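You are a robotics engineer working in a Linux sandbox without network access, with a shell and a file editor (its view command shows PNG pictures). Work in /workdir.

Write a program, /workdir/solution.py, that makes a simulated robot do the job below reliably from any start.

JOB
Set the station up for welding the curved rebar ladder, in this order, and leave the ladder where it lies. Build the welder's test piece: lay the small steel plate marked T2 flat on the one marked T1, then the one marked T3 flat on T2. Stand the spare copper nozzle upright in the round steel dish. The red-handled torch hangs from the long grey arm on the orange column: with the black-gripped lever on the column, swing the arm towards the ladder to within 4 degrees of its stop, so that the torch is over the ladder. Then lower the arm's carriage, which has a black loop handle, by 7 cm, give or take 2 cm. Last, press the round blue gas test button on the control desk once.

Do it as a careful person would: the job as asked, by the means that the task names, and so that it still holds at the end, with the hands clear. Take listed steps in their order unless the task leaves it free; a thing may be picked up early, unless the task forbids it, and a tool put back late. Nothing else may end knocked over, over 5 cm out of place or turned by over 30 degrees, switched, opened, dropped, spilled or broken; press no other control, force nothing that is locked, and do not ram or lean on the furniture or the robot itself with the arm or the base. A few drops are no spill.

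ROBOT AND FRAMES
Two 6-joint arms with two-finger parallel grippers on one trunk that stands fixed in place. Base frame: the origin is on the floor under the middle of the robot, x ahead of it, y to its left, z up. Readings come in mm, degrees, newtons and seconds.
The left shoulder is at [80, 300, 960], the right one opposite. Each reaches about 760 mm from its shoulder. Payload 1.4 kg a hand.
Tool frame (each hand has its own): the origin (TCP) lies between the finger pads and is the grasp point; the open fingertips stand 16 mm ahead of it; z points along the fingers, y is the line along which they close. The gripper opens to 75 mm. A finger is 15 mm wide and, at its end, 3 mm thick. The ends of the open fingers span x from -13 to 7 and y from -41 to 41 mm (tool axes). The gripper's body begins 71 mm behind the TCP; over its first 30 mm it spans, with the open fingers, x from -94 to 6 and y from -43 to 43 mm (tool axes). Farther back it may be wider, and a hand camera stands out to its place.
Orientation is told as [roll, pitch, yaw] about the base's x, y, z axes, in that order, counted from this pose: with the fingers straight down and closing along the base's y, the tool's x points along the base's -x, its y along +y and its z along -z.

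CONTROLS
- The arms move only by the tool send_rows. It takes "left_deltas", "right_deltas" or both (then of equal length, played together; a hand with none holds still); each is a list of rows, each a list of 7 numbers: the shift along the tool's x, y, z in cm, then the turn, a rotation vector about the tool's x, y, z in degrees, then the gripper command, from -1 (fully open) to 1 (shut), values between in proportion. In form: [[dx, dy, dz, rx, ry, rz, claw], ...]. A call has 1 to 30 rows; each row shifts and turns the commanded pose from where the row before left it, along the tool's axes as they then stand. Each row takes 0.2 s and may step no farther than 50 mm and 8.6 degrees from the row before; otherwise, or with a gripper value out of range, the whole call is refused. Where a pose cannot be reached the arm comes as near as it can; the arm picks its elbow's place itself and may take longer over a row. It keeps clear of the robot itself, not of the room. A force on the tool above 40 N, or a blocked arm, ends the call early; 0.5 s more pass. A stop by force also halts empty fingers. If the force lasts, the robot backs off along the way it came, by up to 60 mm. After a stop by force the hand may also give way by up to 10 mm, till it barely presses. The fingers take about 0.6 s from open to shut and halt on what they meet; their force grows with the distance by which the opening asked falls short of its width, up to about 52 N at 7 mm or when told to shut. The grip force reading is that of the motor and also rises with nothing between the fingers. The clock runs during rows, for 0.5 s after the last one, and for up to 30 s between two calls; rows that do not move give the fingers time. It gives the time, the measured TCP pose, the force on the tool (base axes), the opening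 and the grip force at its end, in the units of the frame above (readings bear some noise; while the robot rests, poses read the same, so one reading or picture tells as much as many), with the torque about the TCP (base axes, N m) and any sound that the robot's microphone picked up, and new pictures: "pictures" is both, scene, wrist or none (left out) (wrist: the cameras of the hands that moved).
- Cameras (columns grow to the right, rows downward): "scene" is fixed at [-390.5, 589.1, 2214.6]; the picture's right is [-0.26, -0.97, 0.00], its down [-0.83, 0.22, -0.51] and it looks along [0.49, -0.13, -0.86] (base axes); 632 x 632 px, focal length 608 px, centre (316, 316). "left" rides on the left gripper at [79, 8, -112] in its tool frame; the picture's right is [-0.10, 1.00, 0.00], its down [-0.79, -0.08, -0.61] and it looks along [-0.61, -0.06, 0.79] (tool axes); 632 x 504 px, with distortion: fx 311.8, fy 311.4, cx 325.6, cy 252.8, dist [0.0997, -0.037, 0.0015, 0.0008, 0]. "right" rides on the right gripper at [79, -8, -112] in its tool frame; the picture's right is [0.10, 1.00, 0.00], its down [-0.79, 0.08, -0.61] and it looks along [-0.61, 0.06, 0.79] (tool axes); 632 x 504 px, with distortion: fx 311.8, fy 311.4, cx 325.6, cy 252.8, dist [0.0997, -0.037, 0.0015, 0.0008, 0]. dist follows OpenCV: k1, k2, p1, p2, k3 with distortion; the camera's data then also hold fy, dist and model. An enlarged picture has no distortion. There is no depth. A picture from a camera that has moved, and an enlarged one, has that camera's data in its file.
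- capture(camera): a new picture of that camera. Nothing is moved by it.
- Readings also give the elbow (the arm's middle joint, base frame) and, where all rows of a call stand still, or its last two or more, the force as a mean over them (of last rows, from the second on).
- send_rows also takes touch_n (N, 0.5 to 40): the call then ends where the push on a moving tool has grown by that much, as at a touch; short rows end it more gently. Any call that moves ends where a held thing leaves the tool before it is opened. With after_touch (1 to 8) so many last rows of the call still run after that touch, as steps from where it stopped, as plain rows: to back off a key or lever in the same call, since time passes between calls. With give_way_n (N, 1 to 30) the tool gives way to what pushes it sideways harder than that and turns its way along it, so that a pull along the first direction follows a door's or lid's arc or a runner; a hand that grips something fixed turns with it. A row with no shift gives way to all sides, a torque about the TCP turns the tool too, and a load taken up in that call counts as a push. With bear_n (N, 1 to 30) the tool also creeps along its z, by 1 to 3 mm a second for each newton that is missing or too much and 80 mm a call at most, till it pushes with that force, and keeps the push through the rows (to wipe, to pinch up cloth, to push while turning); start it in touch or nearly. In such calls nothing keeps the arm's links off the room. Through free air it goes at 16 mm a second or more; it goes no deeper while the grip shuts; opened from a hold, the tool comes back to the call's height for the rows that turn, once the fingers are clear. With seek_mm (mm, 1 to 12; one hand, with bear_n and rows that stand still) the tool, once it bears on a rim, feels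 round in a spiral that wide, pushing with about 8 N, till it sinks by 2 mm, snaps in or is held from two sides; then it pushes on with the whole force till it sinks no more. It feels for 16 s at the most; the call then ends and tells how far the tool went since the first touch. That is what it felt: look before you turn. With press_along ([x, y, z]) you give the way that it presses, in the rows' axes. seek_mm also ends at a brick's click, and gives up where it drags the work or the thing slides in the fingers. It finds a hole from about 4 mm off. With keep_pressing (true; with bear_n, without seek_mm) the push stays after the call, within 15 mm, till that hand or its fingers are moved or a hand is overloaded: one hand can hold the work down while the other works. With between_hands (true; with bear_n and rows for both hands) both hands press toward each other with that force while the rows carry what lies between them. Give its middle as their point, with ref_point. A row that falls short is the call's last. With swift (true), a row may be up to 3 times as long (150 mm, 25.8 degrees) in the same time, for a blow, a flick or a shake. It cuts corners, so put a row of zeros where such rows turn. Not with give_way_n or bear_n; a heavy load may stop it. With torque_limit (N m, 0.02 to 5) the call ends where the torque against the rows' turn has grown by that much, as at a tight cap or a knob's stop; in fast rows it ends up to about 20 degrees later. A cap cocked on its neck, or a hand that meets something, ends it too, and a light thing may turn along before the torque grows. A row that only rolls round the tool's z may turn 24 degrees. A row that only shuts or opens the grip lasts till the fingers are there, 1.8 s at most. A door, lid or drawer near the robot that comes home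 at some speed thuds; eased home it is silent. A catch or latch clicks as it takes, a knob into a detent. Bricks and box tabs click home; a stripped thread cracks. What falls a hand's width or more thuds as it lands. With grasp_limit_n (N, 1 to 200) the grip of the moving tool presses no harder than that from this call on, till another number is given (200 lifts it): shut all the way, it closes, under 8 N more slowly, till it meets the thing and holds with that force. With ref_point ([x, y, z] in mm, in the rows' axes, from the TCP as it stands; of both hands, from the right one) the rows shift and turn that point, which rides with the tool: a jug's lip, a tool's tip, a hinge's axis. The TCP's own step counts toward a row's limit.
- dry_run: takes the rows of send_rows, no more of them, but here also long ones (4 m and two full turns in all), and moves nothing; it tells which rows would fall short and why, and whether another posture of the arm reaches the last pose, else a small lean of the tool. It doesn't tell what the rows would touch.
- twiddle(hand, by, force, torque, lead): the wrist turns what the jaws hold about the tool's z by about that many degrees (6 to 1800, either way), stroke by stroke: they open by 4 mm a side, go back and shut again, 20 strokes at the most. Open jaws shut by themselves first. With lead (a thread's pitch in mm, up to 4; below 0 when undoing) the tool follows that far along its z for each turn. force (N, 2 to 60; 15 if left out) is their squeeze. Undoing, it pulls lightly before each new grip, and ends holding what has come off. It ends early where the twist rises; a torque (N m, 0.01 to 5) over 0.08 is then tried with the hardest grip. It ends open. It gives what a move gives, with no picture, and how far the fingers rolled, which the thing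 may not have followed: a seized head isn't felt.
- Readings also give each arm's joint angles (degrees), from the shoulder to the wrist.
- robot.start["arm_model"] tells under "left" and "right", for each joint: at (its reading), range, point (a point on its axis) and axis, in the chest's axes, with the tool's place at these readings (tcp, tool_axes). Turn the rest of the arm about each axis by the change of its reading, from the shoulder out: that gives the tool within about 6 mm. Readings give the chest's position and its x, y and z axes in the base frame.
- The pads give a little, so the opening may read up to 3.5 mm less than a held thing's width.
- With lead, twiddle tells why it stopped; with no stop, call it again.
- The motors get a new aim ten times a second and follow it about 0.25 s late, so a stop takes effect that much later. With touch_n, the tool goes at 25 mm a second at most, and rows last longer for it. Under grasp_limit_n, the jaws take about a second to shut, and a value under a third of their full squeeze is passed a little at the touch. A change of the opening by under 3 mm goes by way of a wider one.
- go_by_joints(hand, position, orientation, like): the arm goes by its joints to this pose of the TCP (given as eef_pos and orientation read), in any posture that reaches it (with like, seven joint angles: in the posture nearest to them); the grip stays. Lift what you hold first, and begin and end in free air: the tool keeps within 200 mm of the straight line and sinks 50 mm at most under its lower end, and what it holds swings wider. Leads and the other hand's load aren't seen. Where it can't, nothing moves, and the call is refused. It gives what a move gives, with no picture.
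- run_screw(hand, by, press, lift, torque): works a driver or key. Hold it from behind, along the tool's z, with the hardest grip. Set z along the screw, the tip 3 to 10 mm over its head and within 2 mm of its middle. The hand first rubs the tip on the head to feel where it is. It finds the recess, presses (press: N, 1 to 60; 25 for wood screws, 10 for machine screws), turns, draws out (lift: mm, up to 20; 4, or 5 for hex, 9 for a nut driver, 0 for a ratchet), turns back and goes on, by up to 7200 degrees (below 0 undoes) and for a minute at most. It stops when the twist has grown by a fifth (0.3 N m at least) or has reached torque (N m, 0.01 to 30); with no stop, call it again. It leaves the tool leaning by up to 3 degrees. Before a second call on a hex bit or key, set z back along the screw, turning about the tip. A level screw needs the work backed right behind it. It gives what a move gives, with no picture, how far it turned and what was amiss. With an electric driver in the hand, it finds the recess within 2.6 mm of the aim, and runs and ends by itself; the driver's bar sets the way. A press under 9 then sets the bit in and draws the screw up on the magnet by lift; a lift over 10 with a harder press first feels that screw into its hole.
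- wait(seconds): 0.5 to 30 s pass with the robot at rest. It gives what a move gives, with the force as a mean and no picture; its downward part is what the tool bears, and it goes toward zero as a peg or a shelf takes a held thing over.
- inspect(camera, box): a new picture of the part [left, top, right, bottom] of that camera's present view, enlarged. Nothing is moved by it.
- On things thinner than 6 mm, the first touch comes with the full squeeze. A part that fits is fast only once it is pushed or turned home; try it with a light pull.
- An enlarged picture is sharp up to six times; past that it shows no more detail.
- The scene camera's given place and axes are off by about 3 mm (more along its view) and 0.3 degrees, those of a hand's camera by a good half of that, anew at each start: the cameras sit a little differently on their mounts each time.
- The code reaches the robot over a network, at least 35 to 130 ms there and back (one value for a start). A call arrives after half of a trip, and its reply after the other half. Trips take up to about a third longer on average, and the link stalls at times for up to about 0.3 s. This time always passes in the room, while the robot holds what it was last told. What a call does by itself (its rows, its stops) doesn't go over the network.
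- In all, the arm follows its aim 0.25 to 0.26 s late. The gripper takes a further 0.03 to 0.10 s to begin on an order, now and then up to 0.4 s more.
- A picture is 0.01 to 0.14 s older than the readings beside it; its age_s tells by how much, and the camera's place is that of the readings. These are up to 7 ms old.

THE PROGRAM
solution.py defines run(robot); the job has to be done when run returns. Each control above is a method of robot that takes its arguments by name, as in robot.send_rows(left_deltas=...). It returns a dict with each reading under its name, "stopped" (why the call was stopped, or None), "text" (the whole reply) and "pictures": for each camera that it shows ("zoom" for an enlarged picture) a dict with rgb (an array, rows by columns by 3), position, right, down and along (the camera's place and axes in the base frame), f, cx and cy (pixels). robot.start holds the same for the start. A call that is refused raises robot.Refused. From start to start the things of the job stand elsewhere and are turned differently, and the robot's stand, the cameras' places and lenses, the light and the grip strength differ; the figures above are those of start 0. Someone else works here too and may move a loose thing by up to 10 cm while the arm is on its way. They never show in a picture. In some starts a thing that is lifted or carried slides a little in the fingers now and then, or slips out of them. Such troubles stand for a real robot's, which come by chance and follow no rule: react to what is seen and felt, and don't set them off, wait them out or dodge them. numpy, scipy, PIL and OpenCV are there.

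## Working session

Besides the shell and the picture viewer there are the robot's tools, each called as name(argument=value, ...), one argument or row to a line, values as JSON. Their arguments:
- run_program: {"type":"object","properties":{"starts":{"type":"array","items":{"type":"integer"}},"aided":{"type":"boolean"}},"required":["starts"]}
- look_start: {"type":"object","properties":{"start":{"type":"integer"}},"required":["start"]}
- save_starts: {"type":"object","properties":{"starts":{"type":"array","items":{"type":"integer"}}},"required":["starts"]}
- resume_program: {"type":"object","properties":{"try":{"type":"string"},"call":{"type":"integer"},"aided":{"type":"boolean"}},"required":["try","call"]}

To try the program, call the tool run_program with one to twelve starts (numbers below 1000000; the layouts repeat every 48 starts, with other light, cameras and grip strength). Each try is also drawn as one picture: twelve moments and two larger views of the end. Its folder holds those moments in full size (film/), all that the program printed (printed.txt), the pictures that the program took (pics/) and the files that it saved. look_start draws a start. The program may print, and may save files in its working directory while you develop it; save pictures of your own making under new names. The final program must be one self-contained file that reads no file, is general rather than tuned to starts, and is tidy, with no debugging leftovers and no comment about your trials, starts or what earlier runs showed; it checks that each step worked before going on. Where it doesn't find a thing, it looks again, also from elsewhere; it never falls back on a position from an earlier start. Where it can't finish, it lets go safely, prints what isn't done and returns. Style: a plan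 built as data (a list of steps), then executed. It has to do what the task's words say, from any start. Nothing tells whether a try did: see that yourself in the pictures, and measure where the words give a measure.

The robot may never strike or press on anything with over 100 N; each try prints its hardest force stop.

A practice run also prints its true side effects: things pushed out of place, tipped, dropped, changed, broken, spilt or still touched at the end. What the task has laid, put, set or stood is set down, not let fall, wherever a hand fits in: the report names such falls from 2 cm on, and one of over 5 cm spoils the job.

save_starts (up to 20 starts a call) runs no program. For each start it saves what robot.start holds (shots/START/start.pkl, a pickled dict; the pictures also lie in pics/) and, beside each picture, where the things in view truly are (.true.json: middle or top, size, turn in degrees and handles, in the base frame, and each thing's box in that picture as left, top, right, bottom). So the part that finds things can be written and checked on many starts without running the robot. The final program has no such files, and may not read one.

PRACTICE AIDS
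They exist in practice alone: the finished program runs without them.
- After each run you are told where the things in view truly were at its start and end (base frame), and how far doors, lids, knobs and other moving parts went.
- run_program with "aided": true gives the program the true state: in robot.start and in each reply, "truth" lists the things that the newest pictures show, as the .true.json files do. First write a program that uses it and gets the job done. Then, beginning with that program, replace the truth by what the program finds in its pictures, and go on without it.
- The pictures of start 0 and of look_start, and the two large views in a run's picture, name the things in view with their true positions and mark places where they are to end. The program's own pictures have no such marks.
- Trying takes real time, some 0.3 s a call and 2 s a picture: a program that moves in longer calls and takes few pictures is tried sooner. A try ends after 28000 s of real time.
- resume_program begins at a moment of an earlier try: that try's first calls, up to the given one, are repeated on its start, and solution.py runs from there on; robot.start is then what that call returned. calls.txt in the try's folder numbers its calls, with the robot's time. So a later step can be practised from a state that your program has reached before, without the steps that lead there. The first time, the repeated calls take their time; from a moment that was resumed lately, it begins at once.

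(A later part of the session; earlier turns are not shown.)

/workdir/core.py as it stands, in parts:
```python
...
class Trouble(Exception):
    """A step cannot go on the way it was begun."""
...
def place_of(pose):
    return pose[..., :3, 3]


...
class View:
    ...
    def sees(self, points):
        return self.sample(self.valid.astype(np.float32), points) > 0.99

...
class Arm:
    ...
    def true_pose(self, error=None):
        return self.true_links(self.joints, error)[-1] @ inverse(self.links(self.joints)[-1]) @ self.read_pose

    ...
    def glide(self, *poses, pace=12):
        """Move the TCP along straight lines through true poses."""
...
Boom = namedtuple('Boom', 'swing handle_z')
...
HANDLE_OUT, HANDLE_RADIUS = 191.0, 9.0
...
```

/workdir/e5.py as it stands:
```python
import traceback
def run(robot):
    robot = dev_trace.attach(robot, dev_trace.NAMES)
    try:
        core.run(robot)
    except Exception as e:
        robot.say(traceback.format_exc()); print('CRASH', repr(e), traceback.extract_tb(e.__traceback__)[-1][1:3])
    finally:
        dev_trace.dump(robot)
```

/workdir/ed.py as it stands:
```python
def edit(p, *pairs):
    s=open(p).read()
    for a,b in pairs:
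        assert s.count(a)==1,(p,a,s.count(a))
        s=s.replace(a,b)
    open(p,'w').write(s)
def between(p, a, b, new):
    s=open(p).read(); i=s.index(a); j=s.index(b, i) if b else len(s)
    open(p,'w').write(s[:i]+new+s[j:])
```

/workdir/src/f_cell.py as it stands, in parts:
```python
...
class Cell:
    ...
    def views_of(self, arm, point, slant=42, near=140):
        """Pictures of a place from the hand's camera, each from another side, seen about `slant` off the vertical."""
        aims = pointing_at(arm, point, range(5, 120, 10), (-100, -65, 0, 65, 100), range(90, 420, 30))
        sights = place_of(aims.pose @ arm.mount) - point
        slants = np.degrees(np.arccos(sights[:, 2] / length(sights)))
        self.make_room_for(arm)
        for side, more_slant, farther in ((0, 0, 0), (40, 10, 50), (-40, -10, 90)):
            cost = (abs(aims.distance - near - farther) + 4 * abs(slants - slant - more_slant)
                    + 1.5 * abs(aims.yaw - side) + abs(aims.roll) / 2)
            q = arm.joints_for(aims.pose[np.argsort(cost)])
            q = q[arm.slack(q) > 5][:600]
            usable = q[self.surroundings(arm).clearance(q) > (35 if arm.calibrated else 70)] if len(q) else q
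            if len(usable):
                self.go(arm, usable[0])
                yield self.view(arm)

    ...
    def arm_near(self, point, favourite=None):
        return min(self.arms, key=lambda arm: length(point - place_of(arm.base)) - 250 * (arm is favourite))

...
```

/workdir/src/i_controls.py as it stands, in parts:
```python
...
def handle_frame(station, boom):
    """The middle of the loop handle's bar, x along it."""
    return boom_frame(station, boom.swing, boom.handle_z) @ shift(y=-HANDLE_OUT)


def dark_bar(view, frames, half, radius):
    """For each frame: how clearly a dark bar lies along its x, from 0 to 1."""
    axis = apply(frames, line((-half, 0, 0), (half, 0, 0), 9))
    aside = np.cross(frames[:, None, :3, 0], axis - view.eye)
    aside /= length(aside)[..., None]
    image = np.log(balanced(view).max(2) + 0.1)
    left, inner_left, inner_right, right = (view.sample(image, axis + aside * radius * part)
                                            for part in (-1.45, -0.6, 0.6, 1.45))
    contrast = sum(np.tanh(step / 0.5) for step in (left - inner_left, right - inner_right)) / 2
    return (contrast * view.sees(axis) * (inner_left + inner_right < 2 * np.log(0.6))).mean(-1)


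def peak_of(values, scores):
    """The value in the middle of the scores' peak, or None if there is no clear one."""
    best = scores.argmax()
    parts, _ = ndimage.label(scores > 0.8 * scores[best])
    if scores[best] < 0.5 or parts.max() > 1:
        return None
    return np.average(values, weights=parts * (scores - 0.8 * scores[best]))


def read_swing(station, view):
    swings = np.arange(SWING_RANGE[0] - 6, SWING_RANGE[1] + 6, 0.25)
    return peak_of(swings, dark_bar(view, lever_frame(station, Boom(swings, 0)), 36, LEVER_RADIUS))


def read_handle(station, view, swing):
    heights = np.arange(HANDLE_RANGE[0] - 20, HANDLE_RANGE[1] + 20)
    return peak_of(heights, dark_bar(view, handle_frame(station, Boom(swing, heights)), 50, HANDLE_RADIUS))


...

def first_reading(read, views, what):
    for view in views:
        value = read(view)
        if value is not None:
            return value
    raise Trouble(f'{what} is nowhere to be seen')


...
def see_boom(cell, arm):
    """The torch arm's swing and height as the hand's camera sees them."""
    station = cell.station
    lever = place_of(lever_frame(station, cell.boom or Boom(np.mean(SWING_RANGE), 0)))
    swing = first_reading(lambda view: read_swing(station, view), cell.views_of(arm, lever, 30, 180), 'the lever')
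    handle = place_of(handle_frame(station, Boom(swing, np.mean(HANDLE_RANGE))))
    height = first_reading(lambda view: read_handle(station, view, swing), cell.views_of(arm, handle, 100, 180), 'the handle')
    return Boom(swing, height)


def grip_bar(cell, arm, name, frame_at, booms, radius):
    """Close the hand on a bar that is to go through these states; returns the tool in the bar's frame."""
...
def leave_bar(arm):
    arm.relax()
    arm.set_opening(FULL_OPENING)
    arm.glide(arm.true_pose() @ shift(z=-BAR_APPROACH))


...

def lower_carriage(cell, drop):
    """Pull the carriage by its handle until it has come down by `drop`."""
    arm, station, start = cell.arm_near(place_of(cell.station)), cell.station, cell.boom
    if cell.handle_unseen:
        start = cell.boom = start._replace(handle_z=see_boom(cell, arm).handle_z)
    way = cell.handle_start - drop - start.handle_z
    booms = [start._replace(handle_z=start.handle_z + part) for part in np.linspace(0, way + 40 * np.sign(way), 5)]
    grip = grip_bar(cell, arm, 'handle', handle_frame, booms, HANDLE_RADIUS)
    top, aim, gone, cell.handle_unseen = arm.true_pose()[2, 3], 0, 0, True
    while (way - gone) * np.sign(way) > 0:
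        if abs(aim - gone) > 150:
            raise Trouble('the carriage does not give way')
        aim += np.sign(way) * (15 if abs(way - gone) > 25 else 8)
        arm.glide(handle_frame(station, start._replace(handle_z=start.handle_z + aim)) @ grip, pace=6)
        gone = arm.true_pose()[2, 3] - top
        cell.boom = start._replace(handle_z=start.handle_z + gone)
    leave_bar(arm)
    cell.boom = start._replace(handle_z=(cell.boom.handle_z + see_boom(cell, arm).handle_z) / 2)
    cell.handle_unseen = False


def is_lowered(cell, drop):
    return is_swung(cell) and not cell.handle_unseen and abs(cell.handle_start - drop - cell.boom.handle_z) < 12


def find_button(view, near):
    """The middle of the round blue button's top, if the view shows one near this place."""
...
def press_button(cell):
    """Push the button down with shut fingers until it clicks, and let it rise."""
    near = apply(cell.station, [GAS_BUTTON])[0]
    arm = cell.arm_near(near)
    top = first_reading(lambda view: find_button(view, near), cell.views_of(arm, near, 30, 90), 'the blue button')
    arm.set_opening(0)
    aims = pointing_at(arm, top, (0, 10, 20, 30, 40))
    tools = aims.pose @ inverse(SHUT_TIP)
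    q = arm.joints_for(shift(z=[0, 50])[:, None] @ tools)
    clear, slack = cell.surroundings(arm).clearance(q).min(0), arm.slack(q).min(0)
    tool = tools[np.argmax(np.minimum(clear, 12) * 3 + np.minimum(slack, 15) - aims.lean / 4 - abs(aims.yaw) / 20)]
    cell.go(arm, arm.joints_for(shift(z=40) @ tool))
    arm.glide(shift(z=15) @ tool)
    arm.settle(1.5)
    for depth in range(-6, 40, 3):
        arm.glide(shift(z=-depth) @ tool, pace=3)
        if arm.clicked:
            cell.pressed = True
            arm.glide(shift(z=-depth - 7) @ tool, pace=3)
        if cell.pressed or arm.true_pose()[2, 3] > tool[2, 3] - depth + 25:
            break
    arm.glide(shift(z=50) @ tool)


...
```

```bash
cd /workdir && python3 - <<'E'
from ed import *
edit('src/i_controls.py',
("""    return (contrast * view.sees(axis) * (inner_left + inner_right < 2 * np.log(0.6))).mean(-1)
""","""    dark = view.sees(axis) & (inner_left + inner_right < 2 * np.log(0.6))
    return (contrast * dark).mean(-1) * dark.mean(-1) ** 2
"""),
("""    best = scores.argmax()
    parts, _ = ndimage.label(scores > 0.8 * scores[best])
    if scores[best] < 0.5 or parts.max() > 1:
        return None
    return np.average(values, weights=parts * (scores - 0.8 * scores[best]))
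""","""    scores = ndimage.gaussian_filter1d(scores, 2)
    top = np.maximum(scores - 0.8 * scores.max(), 0)
    if scores.max() < 0.45 or ndimage.label(top)[1] > 1:
        return None
    return np.average(values, weights=top)
"""),
('''def first_reading(read, views, what):
    for view in views:
        value = read(view)
        if value is not None:
            return value
    raise Trouble(f'{what} is nowhere to be seen')
''','''def agreed(readings, within, what):
    """The mean of the first two readings that agree; failing that, the median of all there are."""
    earlier = []
    for reading in readings:
        if reading is not None:
            for other in earlier:
                if np.linalg.norm(reading - other) < within:
                    return (reading + other) / 2
            earlier.append(reading)
    if not earlier:
        raise Trouble(f'{what} is nowhere to be seen')
    return np.median(earlier, 0)
'''),
("""    swing = first_reading(lambda view: read_swing(station, view), cell.views_of(arm, lever, 30, 180), 'the lever')
""","""    swing = agreed((read_swing(station, view) for view in cell.views_of(arm, lever, 30, 180)), 3, 'the lever')
"""),
("""    height = first_reading(lambda view: read_handle(station, view, swing), cell.views_of(arm, handle, 100, 180), 'the handle')
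    return Boom(swing, height)
""","""    heights = (read_handle(station, view, swing) for view in cell.views_of(arm, handle, 100, 180))
    return Boom(swing, agreed(heights, 12, 'the handle'))
"""),
("""    top = first_reading(lambda view: find_button(view, near), cell.views_of(arm, near, 30, 90), 'the blue button')
""","""    top = agreed((find_button(view, near) for view in cell.views_of(arm, near, 30, 90)), 5, 'the blue button')
"""))
between('src/i_controls.py','def lower_carriage','def is_lowered','''def check_handle(cell, arm):
    """Blend the height at which the handle was last felt with the one at which it is seen."""
    felt, seen = cell.boom.handle_z, see_boom(cell, arm).handle_z
    cell.boom = cell.boom._replace(handle_z=seen if abs(seen - felt) > 25 else (seen + felt) / 2)
    cell.handle_unseen = False


def lower_carriage(cell, drop):
    """Pull the carriage by its handle until it has come down by `drop`."""
    arm = cell.arm_near(place_of(cell.station))
    if cell.handle_unseen:
        check_handle(cell, arm)
        return

    def moved(by):
        return start._replace(handle_z=start.handle_z + by)

    start = cell.boom
    way = cell.handle_start - drop - start.handle_z
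    booms = [moved(by) for by in np.linspace(0, way + 40 * np.sign(way), 5)]
    grip = grip_bar(cell, arm, 'handle', handle_frame, booms, HANDLE_RADIUS)
    top, aim, gone, cell.handle_unseen = arm.true_pose()[2, 3], 0, 0, True
    while (way - gone) * np.sign(way) > 0:
        if abs(aim - gone) > 150:
            raise Trouble('the carriage does not give way')
        aim += np.sign(way) * (15 if abs(way - gone) > 25 else 8)
        try:
            arm.glide(handle_frame(cell.station, moved(aim)) @ grip, pace=6)
        finally:
            gone = arm.true_pose()[2, 3] - top
            cell.boom = moved(gone)
    leave_bar(arm)
    check_handle(cell, arm)


''')
edit('src/f_cell.py',("((0, 0, 0), (40, 10, 50), (-40, -10, 90)):","((0, 0, 0), (40, 10, 50), (-40, -10, 90), (20, -15, 20), (-20, 15, 130)):"))
E
./mk.sh e5.py
```

```text
(no output)
```

```bash
cd /workdir && ls && wc -l src/*.py && cat mk.sh build.sh && head -20 solution.py
```

```text
__pycache__
build.sh
cal.py
cal2.py
core.py
dev.py
dev_head.py
dev_trace.py
devlog.py
e1.py
e2.py
e3.py
e4.py
e5.py
e6.py
e7.py
e8.py
e9.py
ed.py
fallback_solution.py
kin.py
lg.sh
lint.py
mk.sh
mont.py
o1.txt
o2.txt
pics
reach.py
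runs
sg.sh
shots
solution.py
src
src_v1
st.py
start0
sv.py
t1.py
t10.py
t11.py
t12.py
t13.py
t14.py
t15.py
t16.py
t17.py
t18.py
t19.py
t2.py
t20.py
t21.py
t22.py
t23.py
t24.py
t25.py
t26.py
t27.py
t28.py
t29.py
t3.py
t30.py
t31.py
t32.py
t33.py
t34.py
t35.py
t36.py
t37.py
t38.py
t39.py
t4.py
t40.py
t41.py
t42.py
t5.py
t6.py
t7.py
t8.py
t9.py
tab.py
v
views006.pkl
  194 src/a_base.py
   68 src/b_station.py
  256 src/c_arm.py
  332 src/d_vision.py
  131 src/e_room.py
  270 src/f_cell.py
  202 src/g_planning.py
  211 src/h_handling.py
  229 src/i_controls.py
   93 src/j_plan.py
 1986 total
#!/bin/bash
# mk.sh file: development build
cd /workdir; cat src/[a-y]_*.py > core.py; cat dev_head.py "$@" > solution.py; python3 -c "import core"; python3 lint.py core.py; python3 lint.py solution.py
#!/bin/bash
# build.sh [extra files]: concatenates the parts
cd /workdir; cat src/[a-y]_*.py > core.py; cat core.py "$@" > solution.py
import sys, os, pickle, time
sys.path.insert(0, '/workdir')
from core import *
import core
from devlog import Log
import dev_trace
import traceback
def run(robot):
    robot = dev_trace.attach(robot, dev_trace.NAMES)
    try:
        core.run(robot)
    except Exception as e:
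        robot.say(traceback.format_exc()); print('CRASH', repr(e), traceback.extract_tb(e.__traceback__)[-1][1:3])
    finally:
        dev_trace.dump(robot)
```

```bash
cd /workdir && cat src/a_base.py src/b_station.py src/c_arm.py
```

```text
"""Set the rebar welding station up: test piece, nozzle, torch arm and gas test.

Lengths are in mm, angles in degrees, and poses are 4x4 matrices in the base frame.
"""
import contextlib
import copy
import itertools
from collections import namedtuple

import cv2
import numpy as np
from scipy import ndimage
from scipy.optimize import least_squares, lsq_linear, minimize
from scipy.spatial.transform import Rotation


class Trouble(Exception):
    """A step cannot go on the way it was begun."""


# ---------------------------------------------------------------- geometry

def shift(x=0.0, y=0.0, z=0.0):
    """Translation; array arguments give a stack of poses."""
    xyz = np.stack(np.broadcast_arrays(x, y, z), -1)
    pose = np.tile(np.eye(4), xyz.shape[:-1] + (1, 1))
    pose[..., :3, 3] = xyz
    return pose


def turn(axis, angle):
    """Rotation about 'x', 'y' or 'z'; an array of angles gives a stack of poses."""
    i, j = {'x': (1, 2), 'y': (2, 0), 'z': (0, 1)}[axis]
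    angle = np.radians(angle)
    pose = np.tile(np.eye(4), np.shape(angle) + (1, 1))
    pose[..., i, i] = pose[..., j, j] = np.cos(angle)
    pose[..., j, i], pose[..., i, j] = np.sin(angle), -np.sin(angle)
    return pose


def flat(x, y, z, yaw=0.0):
    return shift(x, y, z) @ turn('z', yaw)


def from_vector(vector):
    """Pose from a shift and a rotation vector."""
    pose = shift(*vector[:3])
    pose[:3, :3] = Rotation.from_rotvec(vector[3:], degrees=True).as_matrix()
    return pose


def to_vector(pose):
    return np.r_[pose[:3, 3], Rotation.from_matrix(pose[:3, :3]).as_rotvec(degrees=True)]


def inverse(pose):
    return np.linalg.inv(pose)


def apply(pose, points):
    """Points (n, 3) carried by a pose or by each of a stack of poses."""
    return np.asarray(points, float) @ np.swapaxes(pose[..., :3, :3], -1, -2) + pose[..., None, :3, 3]


def place_of(pose):
    return pose[..., :3, 3]


def yaw_of(pose):
    return np.degrees(np.arctan2(pose[..., 1, 0], pose[..., 0, 0]))


def is_level(pose):
    return pose[2, 2] > np.cos(np.radians(4))


def wrap(angle, period=360.0):
    return (angle + period / 2) % period - period / 2


def length(vector):
    return np.linalg.norm(vector, axis=-1)


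def apart(a, b):
    """Distance between two poses as seen from above."""
    return length(a[..., :2, 3] - b[..., :2, 3])


def line(start, end, count):
    return np.linspace(np.array(start, float), np.array(end, float), count)


def grid(*axes):
    """Every combination of the axes' values, one array for each axis."""
    return [values.ravel() for values in np.meshgrid(*axes, indexing='ij')]


# ---------------------------------------------------------------- pictures

class View:
    """A picture with its camera; `valid` masks the pixels that show the room."""

    def __init__(self, picture, pose=None):
        self.rgb = picture['rgb']
        self.focal = np.array([picture['f'], picture.get('fy', picture['f'])])
        self.centre = np.array([picture['cx'], picture['cy']])
        self.dist = picture.get('dist', np.zeros(5))
        self.valid = np.ones(self.rgb.shape[:2], np.uint8)
        self.pose = self.stated_pose(picture) if pose is None else pose
        self.grey = np.log(blur(self.rgb.mean(2) + 12, 0.8))
        self.located = False

    @staticmethod
    def stated_pose(picture):
        pose = shift(*picture['position'])
        axes = np.column_stack([picture['right'], picture['down'], picture['along']])
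        pose[:3, :3] = Rotation.from_matrix(axes).as_matrix()
        return pose

    @property
    def eye(self):
        return place_of(self.pose)

    def project(self, points, pose=None):
        """Pixel (column, row) of each point; what is far out of view lands outside the picture."""
        pose = self.pose if pose is None else pose
        local = (np.asarray(points, float) - place_of(pose)) @ pose[:3, :3]
        depth = np.maximum(local[..., 2], 1e-3)
        x, y = np.clip(local[..., 0] / depth, -1.3, 1.3), np.clip(local[..., 1] / depth, -1.3, 1.3)
        k1, k2, p1, p2, k3 = self.dist
        r = x * x + y * y
        gain = 1 + r * (k1 + r * (k2 + r * k3))
        bent = np.stack([x * gain + 2 * p1 * x * y + p2 * (r + 2 * x * x),
                         y * gain + 2 * p2 * x * y + p1 * (r + 2 * y * y)], -1)
        return np.where(local[..., 2:] > 1, bent * self.focal + self.centre - 0.5, -1e3)

    def sample(self, image, points):
        """The image's values at the points (zero outside it)."""
        pixels = self.project(points).astype(np.float32)
        rows = pixels.reshape(-1, pixels.shape[-2], 2)
        values = np.concatenate([cv2.remap(image, rows[i:i + 30000], None, cv2.INTER_LINEAR)
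                                 for i in range(0, len(rows), 30000)])
        return values.reshape(pixels.shape[:-1] + image.shape[2:])

    def sees(self, points):
        return self.sample(self.valid.astype(np.float32), points) > 0.99

    def without(self, shapes, margin):
        """The view with these convex shapes, and `margin` pixels around them, masked out."""
        mask, view = np.ones_like(self.valid), copy.copy(self)
        for points in shapes:
            cv2.fillConvexPoly(mask, cv2.convexHull(self.project(points).astype(np.int32)), 0)
        view.valid = self.valid & cv2.erode(mask, np.ones((2 * margin + 1,) * 2))
        return view

    def grain(self, point):
        """How many mm a pixel spans at the point."""
        return length(point - self.eye) / self.focal[0]


def blur(image, sigma):
    return cv2.GaussianBlur(image.astype(np.float32), (0, 0), sigma)


def ramp(value, low, high):
    return np.clip((value - low) / (high - low), 0, 1)


def balanced(view):
    """The picture scaled so that its light grey surfaces come out as (1, 1, 1)."""
    rgb = view.rgb.astype(np.float32) + 1
    pixels = rgb[view.valid > 0]
    greys = pixels[pixels.min(1) > 0.7 * pixels.max(1)]
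    greys = greys if len(greys) > 100 else pixels
    return rgb / np.median(greys[greys.sum(1) >= np.median(greys.sum(1))], 0)


def colour_maps(view):
    """How well each pixel matches each of the colours found on the station, from 0 to 1."""
    rgb = balanced(view)
    hue, saturation, value = cv2.split(cv2.cvtColor(rgb, cv2.COLOR_RGB2HSV))
    vivid = ramp(saturation, 0.25, 0.45) * ramp(value, 0.15, 0.3)
    slopes = [cv2.Sobel(blur(np.log(rgb), 0.7), -1, dx, 1 - dx) / 8 for dx in (0, 1)]

    def near(centre, width):
        return vivid * ramp(-abs(wrap(hue - centre)), -width - 6, -width)

    maps = dict(orange=near(15, 9) * ramp(saturation, 0.5, 0.65), green=near(130, 28), blue=near(220, 14),
                red=near(356, 8), yellow=near(50, 10), copper=near(22, 3) * ramp(-saturation, -0.85, -0.75),
                black=ramp(-value, -0.45, -0.3),
                pale=ramp(value, 0.7, 0.9) * (1 - vivid),
                edge=ramp(np.sqrt(sum(s * s for s in slopes).sum(2)), 0.015, 0.08))
    return {name: (image * view.valid).astype(np.float32) for name, image in maps.items()}


# ---------------------------------------------------------------- the station
# Its frame: origin on the floor under the column, x across the table away from its front edge.

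TABLE_Z, DESK_Z, BUTTON_Z = 900.0, 920.0, 935.0
TABLE_FRONT, TABLE_CORNER, TABLE_BACK, TABLE_RIGHT, TABLE_LEFT = 28.0, 312.0, 620.0, -1440.0, -289.0
DESK_X, DESK_Y = (-674.0, -110.0), (-284.0, -105.0)
GAS_BUTTON = (-254, -234, BUTTON_Z)

# What the station looks like: colour, weight and the points that show it.
LANDMARKS = [
    ('green', 6, [(-162, -234, 932)]),
    ('blue', 5, [(-254, -234, 932), (-254, -144, 938)]),
    ('red', 3, [(-530, -144, 938), (-620, -228, 962)]),
    ('yellow', 1, [(-620 + 22 * c, -228 + 22 * s, DESK_Z) for c, s in ((1, 0), (0, 1), (-1, 0), (0, -1))]),
    ('black', 2, [(-162, -144, 932), (-346, -144, 932), (-438, -144, 932), (-438, -234, 930)]),
    ('pale', 0.4, [(x, y, DESK_Z) for x in (-208, -300, -392, -484, -570) for y in (-200, -250)]),
    ('orange', 0.5, np.r_[line((0, 0, 650), (0, 0, 950), 5), line((-320, -82, 1020), (-650, -82, 1020), 5),
                          line((330, -90, 1030), (520, -140, 1030), 5)]),
    ('black', 0.5, line((590, -1260, TABLE_Z), (610, -1390, TABLE_Z), 4)),
    ('edge', 0.3, np.r_[line((TABLE_FRONT, -330, TABLE_Z), (TABLE_FRONT, -1400, TABLE_Z), 24),
                        line((70, TABLE_LEFT, TABLE_Z), (330, TABLE_LEFT, TABLE_Z), 6),
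                        line((70, TABLE_RIGHT, TABLE_Z), (290, TABLE_RIGHT, TABLE_Z), 6),
                        line((-140, -284, DESK_Z), (-650, -284, DESK_Z), 10),
                        line((-114, -90, DESK_Z), (-114, -270, DESK_Z), 5)]),
]


def find_station(views):
    """The station's pose that best explains the views, or None if none stands out."""
    cell, span = 10, 240
    maps = [colour_maps(view) for view in views]
    x, y = np.meshgrid(*[np.arange(-span, span) * cell] * 2, indexing='ij')
    marks, layers = [], {}
    for colour, weight, points in LANDMARKS:
        for point in points:
            key = colour, round(point[2] / 10) * 10
            if key not in layers:
                plane = np.dstack([x, y, np.full(x.shape, key[1])])
                layers[key] = np.max([view.sample(cv2.dilate(blur(m[colour], 0.8), np.ones((3, 3))), plane)
                                      for view, m in zip(views, maps)], 0)
            marks.append((weight, point, layers[key]))
    reach, found = 130, []
    for yaw in np.arange(-180, 180, 1.5):
        total = np.zeros((2 * reach, 2 * reach), np.float32)
        for weight, point, layer in marks:
            i, j = np.round(apply(turn('z', yaw), [point])[0, :2] / cell).astype(int) + span - reach
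            part = layer[max(i, 0):i + 2 * reach, max(j, 0):j + 2 * reach]
            total[max(-i, 0):, max(-j, 0):][:part.shape[0], :part.shape[1]] += weight * part
        i, j = np.unravel_index(total.argmax(), total.shape)
        found.append((total[i, j], (i - reach) * cell, (j - reach) * cell, yaw))
    score, *best = max(found)
    rival = max(f[0] for f in found if abs(wrap(f[3] - best[2])) > 20)
    if score < rival + 4:
        return None

    for sigma in (2.5, 1.2):
        soft = [{colour: blur(image, sigma) for colour, image in m.items()} for m in maps]

        def misfit(p):
            pose = flat(p[0], p[1], 0, p[2])
            return -sum(weight * view.sample(m[colour], apply(pose, points)).sum()
                        for view, m in zip(views, soft) for colour, weight, points in LANDMARKS)

        simplex = np.r_[[best], best + np.diag([6, 6, 0.6])]
        best = minimize(misfit, best, method='Nelder-Mead', options=dict(initial_simplex=simplex, xatol=0.02)).x
    return flat(best[0], best[1], 0, best[2])


# ---------------------------------------------------------------- the arms

UPPER_ARM, FOREARM, STRAIGHT_ELBOW, WRIST, HAND, CRANK = 264.0, 252.24, 13.76, 73.9, 166.6, 44.0
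JOINT_LOW = np.array([-148, -88, STRAIGHT_ELBOW + 4, -88, 2, -118.0])
JOINT_HIGH = np.array([173, 118, 175, 88, 178, 118.0])
FRICTION = np.array([0.12, 0.42, 0.32, 0.25, 0.25, 0.22])
FULL_OPENING = 75.0
FINGERTIP, SHUT_TIP = shift(7, 0, 16), shift(1, 0, 16)
FOLDED = np.array([(0, 85, 70, 90, 0), (-35, 105, 75, 90, 0), (-25, 60, 80, 90, 0)], float)

# What the readings leave out, as standard deviations: six joint offsets, three sags
# and the arm's base pose. Play in the joints changes with every move.
DOUBT = np.r_[0.8, 1.5, 2, 3, 2.5, 2, 1.2, 1.2, 0.8, 15, 15, 10, 0.4, 0.4, 0.4]
PLAY = np.r_[0.07, 0.07, 0.1, 0.12, 0.12, 0.12, 0, 0, 0, 0.4, 0.4, 0.4, 0, 0, 0]


def finger_points(side, opening):
    """Points on the outline of one finger, in the tool frame."""
    levels = [(16, -5, 3), (7, -13, 4), (-4, -22, 6), (-18, -34, 10), (-34, -52, 17), (-50, -94, 25)]
    return np.array([(x, side * (opening / 2 + y), z) for z, back, thickness in levels
                     for x in (7, (7 + back) / 2, back) for y in (0, thickness)])


def finger_outline(opening):
    """The fingers' edges as the hand's camera sees them."""
    corners = np.array([(7, 11.4, -25), (7, 5.9, -10), (7, 4, 3), (7, 0.9, 16), (7, 0, 16), (-3, 0, 16), (-33, 0, -24)])
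    paths = [((corners + (0, opening / 2, 0)) * (1, side, 1))[::side] for side in (-1, 1)]
    return [sample for path in paths for a, b in zip(path, path[1:]) for sample in stretch(a, b, True)]


def hand_spheres(opening):
    """Spheres (x, y, z, radius) that outline the hand, in the tool frame."""
    fingers = [(*point, 0) for side in (-1, 1) for point in finger_points(side, opening)]
    rail = max(opening / 2 + 17, 36)
    rails = [(x, y, -64, 10) for x in (-2, -44, -86) for y in (-rail, 0, rail)]
    camera = [(x, y, z, 5) for x, z in ((84, -108), (94, -122), (66, -140)) for y in (-26, 26)] + [(72, 0, -122, 18)]
    return np.array(fingers + rails + [(-44, 0, -100, 38), (-44, 0, -135, 33), (40, 0, -116, 9)] + camera)


class Arm:
    """One arm: its kinematics, an estimate of where it truly is, and its moves."""

    def __init__(self, robot, side):
        self.robot, self.side, self.sign = robot, side, 1 if side == 'left' else -1
        chest = robot.start['chest position']
        self.base = shift(chest[0] + 60, chest[1] + 300 * self.sign, chest[2])
        self.error, self.doubt = np.zeros(len(DOUBT)), np.diag(DOUBT ** 2)
        self.calibrated = self.camera_aligned = False
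        self.grip = -1.0
        self.note(robot.start)
        self.mount = inverse(self.read_pose) @ View.stated_pose(robot.start['pictures'][side])
        self.clicked = False
        self.restart()

    def note(self, reply):
        def reading(name):
            return np.array(reply[f'{self.side}_{name}'], float)

        self.reading = {name: reading(name).tolist() for name in ('eef_pos', 'orientation', 'joint angles')}
        roll, pitch, yaw = reading('orientation')
        self.read_pose = flat(*reading('eef_pos'), yaw) @ turn('y', pitch) @ turn('x', roll) @ turn('y', 180)
        self.joints = np.delete(reading('joint angles'), 2)
        self.opening, self.force = float(reading('grip_width')), reading('contact_force')

    def links(self, q):
        """Frames of the shoulder, elbow, wrist, hand and TCP for joint angles (..., 6)."""
        shoulder = self.base @ turn('z', -self.sign * q[..., 0]) @ shift(20) @ turn('y', q[..., 1])
        elbow = shoulder @ shift(z=UPPER_ARM) @ turn('y', q[..., 2] - STRAIGHT_ELBOW)
        wrist = elbow @ shift(z=FOREARM) @ turn('y', q[..., 3] + STRAIGHT_ELBOW)
        hand = wrist @ shift(z=WRIST) @ turn('x', self.sign * (90 - q[..., 4]))
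        return shoulder, elbow, wrist, hand, hand @ turn('z', -self.sign * q[..., 5]) @ shift(CRANK, 0, HAND)

    def solve(self, pose):
        """Joint angles of the ideal arm for TCP poses; the elbow bends back a degree for each mm out of reach."""
        hand = inverse(self.base) @ pose @ shift(-CRANK, 0, -HAND)
        azimuth = np.degrees(np.arctan2(hand[..., 1, 3], hand[..., 0, 3]))
        hand = shift(-20) @ turn('z', -azimuth) @ hand
        pitch = np.degrees(np.arctan2(hand[..., 0, 2], hand[..., 2, 2])) % 360
        sideways = np.degrees(np.arcsin(np.clip(-hand[..., 1, 2], -1, 1)))
        roll = yaw_of(turn('x', -sideways) @ turn('y', -pitch) @ hand)
        x = hand[..., 0, 3] - WRIST * np.sin(np.radians(pitch))
        z = hand[..., 2, 3] - WRIST * np.cos(np.radians(pitch))
        cosine = (x * x + z * z - UPPER_ARM ** 2 - FOREARM ** 2) / (2 * UPPER_ARM * FOREARM)
        bend = np.arccos(np.clip(cosine, -1, 1)) - np.radians(np.maximum(np.hypot(x, z) - UPPER_ARM - FOREARM, 0))
        lean = np.degrees(np.arctan2(x, z) - np.arctan2(FOREARM * np.sin(bend), UPPER_ARM + FOREARM * np.cos(bend)))
        elbow = np.degrees(bend) + STRAIGHT_ELBOW
        return np.stack([-self.sign * azimuth, lean, elbow, pitch - lean - elbow,
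                         90 - self.sign * sideways, -self.sign * roll], -1)

    @staticmethod
    def offsets(q, error):
        """True minus read joint angles: constant offsets and the sag under the links' weight."""
        upper, fore, hand = np.moveaxis(np.sin(np.radians(np.cumsum(q[..., 1:4], -1))), -1, 0)
        none = np.zeros_like(upper)
        levers = np.stack([none, 0.55 * upper + 0.35 * fore + 0.1 * hand, 0.7 * fore + 0.3 * hand, hand, none, none], -1)
        return error[:6] + levers * np.r_[0, error[6:9], 0, 0]

    def drift(self, error):
        """How the true base lies against the stated one."""
        return self.base @ from_vector(error[9:]) @ inverse(self.base)

    def true_links(self, q, error=None):
        error = self.error if error is None else error
        drift = self.drift(error)
        return [drift @ link for link in self.links(q + self.offsets(q, error))]

    def true_pose(self, error=None):
        return self.true_links(self.joints, error)[-1] @ inverse(self.links(self.joints)[-1]) @ self.read_pose

    def camera_pose(self, error=None):
        return self.true_pose(error) @ self.mount

    def joints_for(self, pose):
        """Readings at which the TCP truly has these poses."""
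        true = self.solve(inverse(self.drift(self.error)) @ pose)
        return true - self.offsets(true - self.offsets(true, self.error), self.error)

    def slack(self, q):
        """Degrees left to the nearest joint limit or to the stretched elbow; negative out of reach."""
        true_bend = (q + self.offsets(q, self.error))[..., 2] - JOINT_LOW[2]
        return np.minimum(np.minimum(q - JOINT_LOW, JOINT_HIGH - q).min(-1), true_bend)

    def spheres(self, q, opening, load=np.zeros((0, 3))):
        """Centres (..., n, 3) and radii (n) of spheres that outline the arm, its hand and its load."""
        shoulder, elbow, wrist, hand, tool = self.true_links(q)
        parts = [(tool, np.r_[hand_spheres(opening), np.c_[load, np.zeros(len(load))]]),
                 (hand, line((0, 0, 0, 40), (-70, 0, 0, 38), 3)),
                 (wrist, np.array([(0, 0, 0, 46)])), (elbow, line((0, 0, 0, 50), (0, 0, 200, 40), 5)),
                 (shoulder, line((0, 0, 150, 42), (0, 0, 210, 42), 2))]
        return (np.concatenate([apply(frame, balls[:, :3]) for frame, balls in parts], -2),
                np.concatenate([balls[:, 3] for _, balls in parts]))

    def learn(self, misfit, doubt):
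        """The error estimate and its covariance after one picture; misfit(camera pose) is in pixels."""
        weight = np.linalg.cholesky(np.linalg.inv(doubt)).T

        def residuals(error):
            off = misfit(self.camera_pose(error))
            return np.r_[off / (1 + off * off) ** 0.25, weight @ (error - self.error)]

        fit = least_squares(residuals, self.error, x_scale=DOUBT, max_nfev=25)
        return fit.x, np.linalg.inv(fit.jac.T @ fit.jac)

    def correct(self, offset):
        """Take the hand to lie this much off where it was thought to be."""
        self.error[9:12] += offset
        self.doubt[9:12, 9:12] += np.outer(offset, offset)

    def view(self):
        """A new picture from the hand's camera, with the hand itself masked out."""
        view = View(self.robot.capture(camera=self.side)['pictures'][self.side], self.mount)
        if not self.camera_aligned and self.opening > 60:
            outline = finger_outline(self.opening)
            fit = fit_outline(view, lambda *_: outline, np.eye(4), motions(x=20, y=20, z=20), (5, 2, 1))
            if fit.support > 0.75:
                self.mount, self.camera_aligned = inverse(fit.pose) @ self.mount, True
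        body = np.column_stack(grid(np.linspace(-94, 6, 5), np.linspace(-66, 66, 7), (-54, -75)))
        view.pose = self.mount
        view = view.without([finger_points(-1, self.opening), finger_points(1, self.opening), body], 6)
        view.pose, view.valid[:, :8] = self.camera_pose(), 0
        return view

    def send(self, aims, pace, rest=0):
        """Drive through joint aims at `pace` mm a row, leading each joint by its friction."""
        rows = []
        for aim in aims:
            self.aim, self.lead = aim, np.clip(self.lead + 3 * (aim - self.aim), -FRICTION, FRICTION)
            led = np.clip(aim + self.trim + self.lead, JOINT_LOW + 0.3, JOINT_HIGH - 0.3)
            for count in range(1, 100):
                poses = np.r_[[self.command], self.links(line(self.led, led, count + 1)[1:])[-1]]
                steps = np.array([to_vector(step) for step in inverse(poses[:-1]) @ poses[1:]])
                if length(steps[:, :3]).max() <= pace and length(steps[:, 3:]).max() <= min(8, pace / 3 + 2):
                    break
            rows += np.c_[steps[:, :3] / 10, steps[:, 3:], np.full(count, self.grip)].tolist()
            self.led, self.command = led, poses[-1]
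        rows += [[0, 0, 0, 0, 0, 0, self.grip]] * rest
        self.clicked = False
        for first in range(0, len(rows), 30):
            reply = self.robot.send_rows(**{f'{self.side}_deltas': rows[first:first + 30]})
            self.note(reply)
            self.clicked |= 'click' in reply['text']
            if reply['stopped'] or 'out of reach' in reply['text']:
                self.restart()
                raise Trouble(f'the {self.side} arm was stopped: {reply["stopped"] or "out of reach"}')

    def restart(self):
        """Make the present reading the commanded pose."""
        self.aim, self.led, self.command = self.joints, self.joints, self.read_pose
        self.trim, self.lead = np.zeros(6), np.zeros(6)
        with contextlib.suppress(self.robot.Refused):
            self.note(self.robot.go_by_joints(hand=self.side, position=self.reading['eef_pos'],
                                              orientation=self.reading['orientation'], like=self.reading['joint angles']))

    def relax(self):
        """Stop pushing: aim at where the arm has got to."""
        self.send([self.joints], 12)

    def aimed_pose(self):
        return self.true_links(self.aim)[-1]

    def set_opening(self, opening):
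        self.grip = float(np.clip(1 - 2 * opening / FULL_OPENING, -1, 1))
        self.send([], 0, rest=2)

    def glide(self, *poses, pace=12):
        """Move the TCP along straight lines through true poses."""
        way = [pose for ends in zip((self.aimed_pose(),) + poses, poses) for pose in between(*ends, pace)]
        aims = self.joints_for(np.array(way))
        overreach = np.clip(JOINT_LOW[2] - aims[:, 2:3], 0, 12)
        aims += overreach * (0, -0.5, 1, -0.5, 0, 0)
        if self.slack(aims).min() < -4:
            raise Trouble(f'the {self.side} hand cannot reach along its way')
        self.send(aims, pace * 1.3 + 8)

    def settle(self, within):
        """Trim the aim until the TCP truly rests where it is aimed; trim that does not help is taken back."""
        weights, tried = np.array([1, 1, 1, 3, 3, 3]), []
        for attempt in range(8):
            off = to_vector(inverse(self.true_pose()) @ self.aimed_pose())
            if length(off[:3]) < within and length(off[3:]) < within:
                return
            tried.append((length(off * weights) + 0.8 * attempt, self.trim))
            nudges = inverse(self.links(self.joints)[-1]) @ self.links(self.joints + np.eye(6))[-1]
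            jacobian = np.array([to_vector(nudge) * weights for nudge in nudges]).T
            miss = lsq_linear(np.r_[jacobian, 1.5 * np.eye(6)], np.r_[off * weights, np.zeros(6)],
                              (JOINT_LOW - self.led, JOINT_HIGH - self.led)).x
            self.trim = np.clip(self.trim + 0.7 * miss, -6, 6) if attempt < 7 else min(tried, key=lambda t: t[0])[1]
            self.lead = np.clip(self.lead + 2 * 0.7 ** attempt * miss, -FRICTION, FRICTION)
            self.send([self.aim], 25)

    def lower(self, pose):
        """Glide down to a pose and settle there; False if something holds the hand up."""
        self.glide(pose, pace=8)
        self.settle(1.5)
        return self.true_pose()[2, 3] < pose[2, 3] + 4.5


def between(start, end, pace):
    """Poses along the straight way from start (left out) to end."""
    swing = to_vector(inverse(start) @ end)[3:]
    way = place_of(end) - place_of(start)
    count = int(max(length(way) / pace, length(swing) / (pace / 4 + 0.5))) + 1
    return [shift(*way * part) @ start @ from_vector(np.r_[0, 0, 0, swing * part])
            for part in np.arange(1, count + 1) / count]


def pivot(angle):
    """A turn about the line between the finger pads, in the tool frame."""
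    return shift(z=10) @ turn('y', angle) @ shift(z=-10)


def tool_pose(yaw, lean, roll=0.0):
    """Fingers down, leaning `lean` towards `yaw`, with the fingertips' lower corner at the origin."""
    return turn('z', yaw) @ turn('y', 180 - lean) @ turn('z', roll) @ inverse(FINGERTIP)
```

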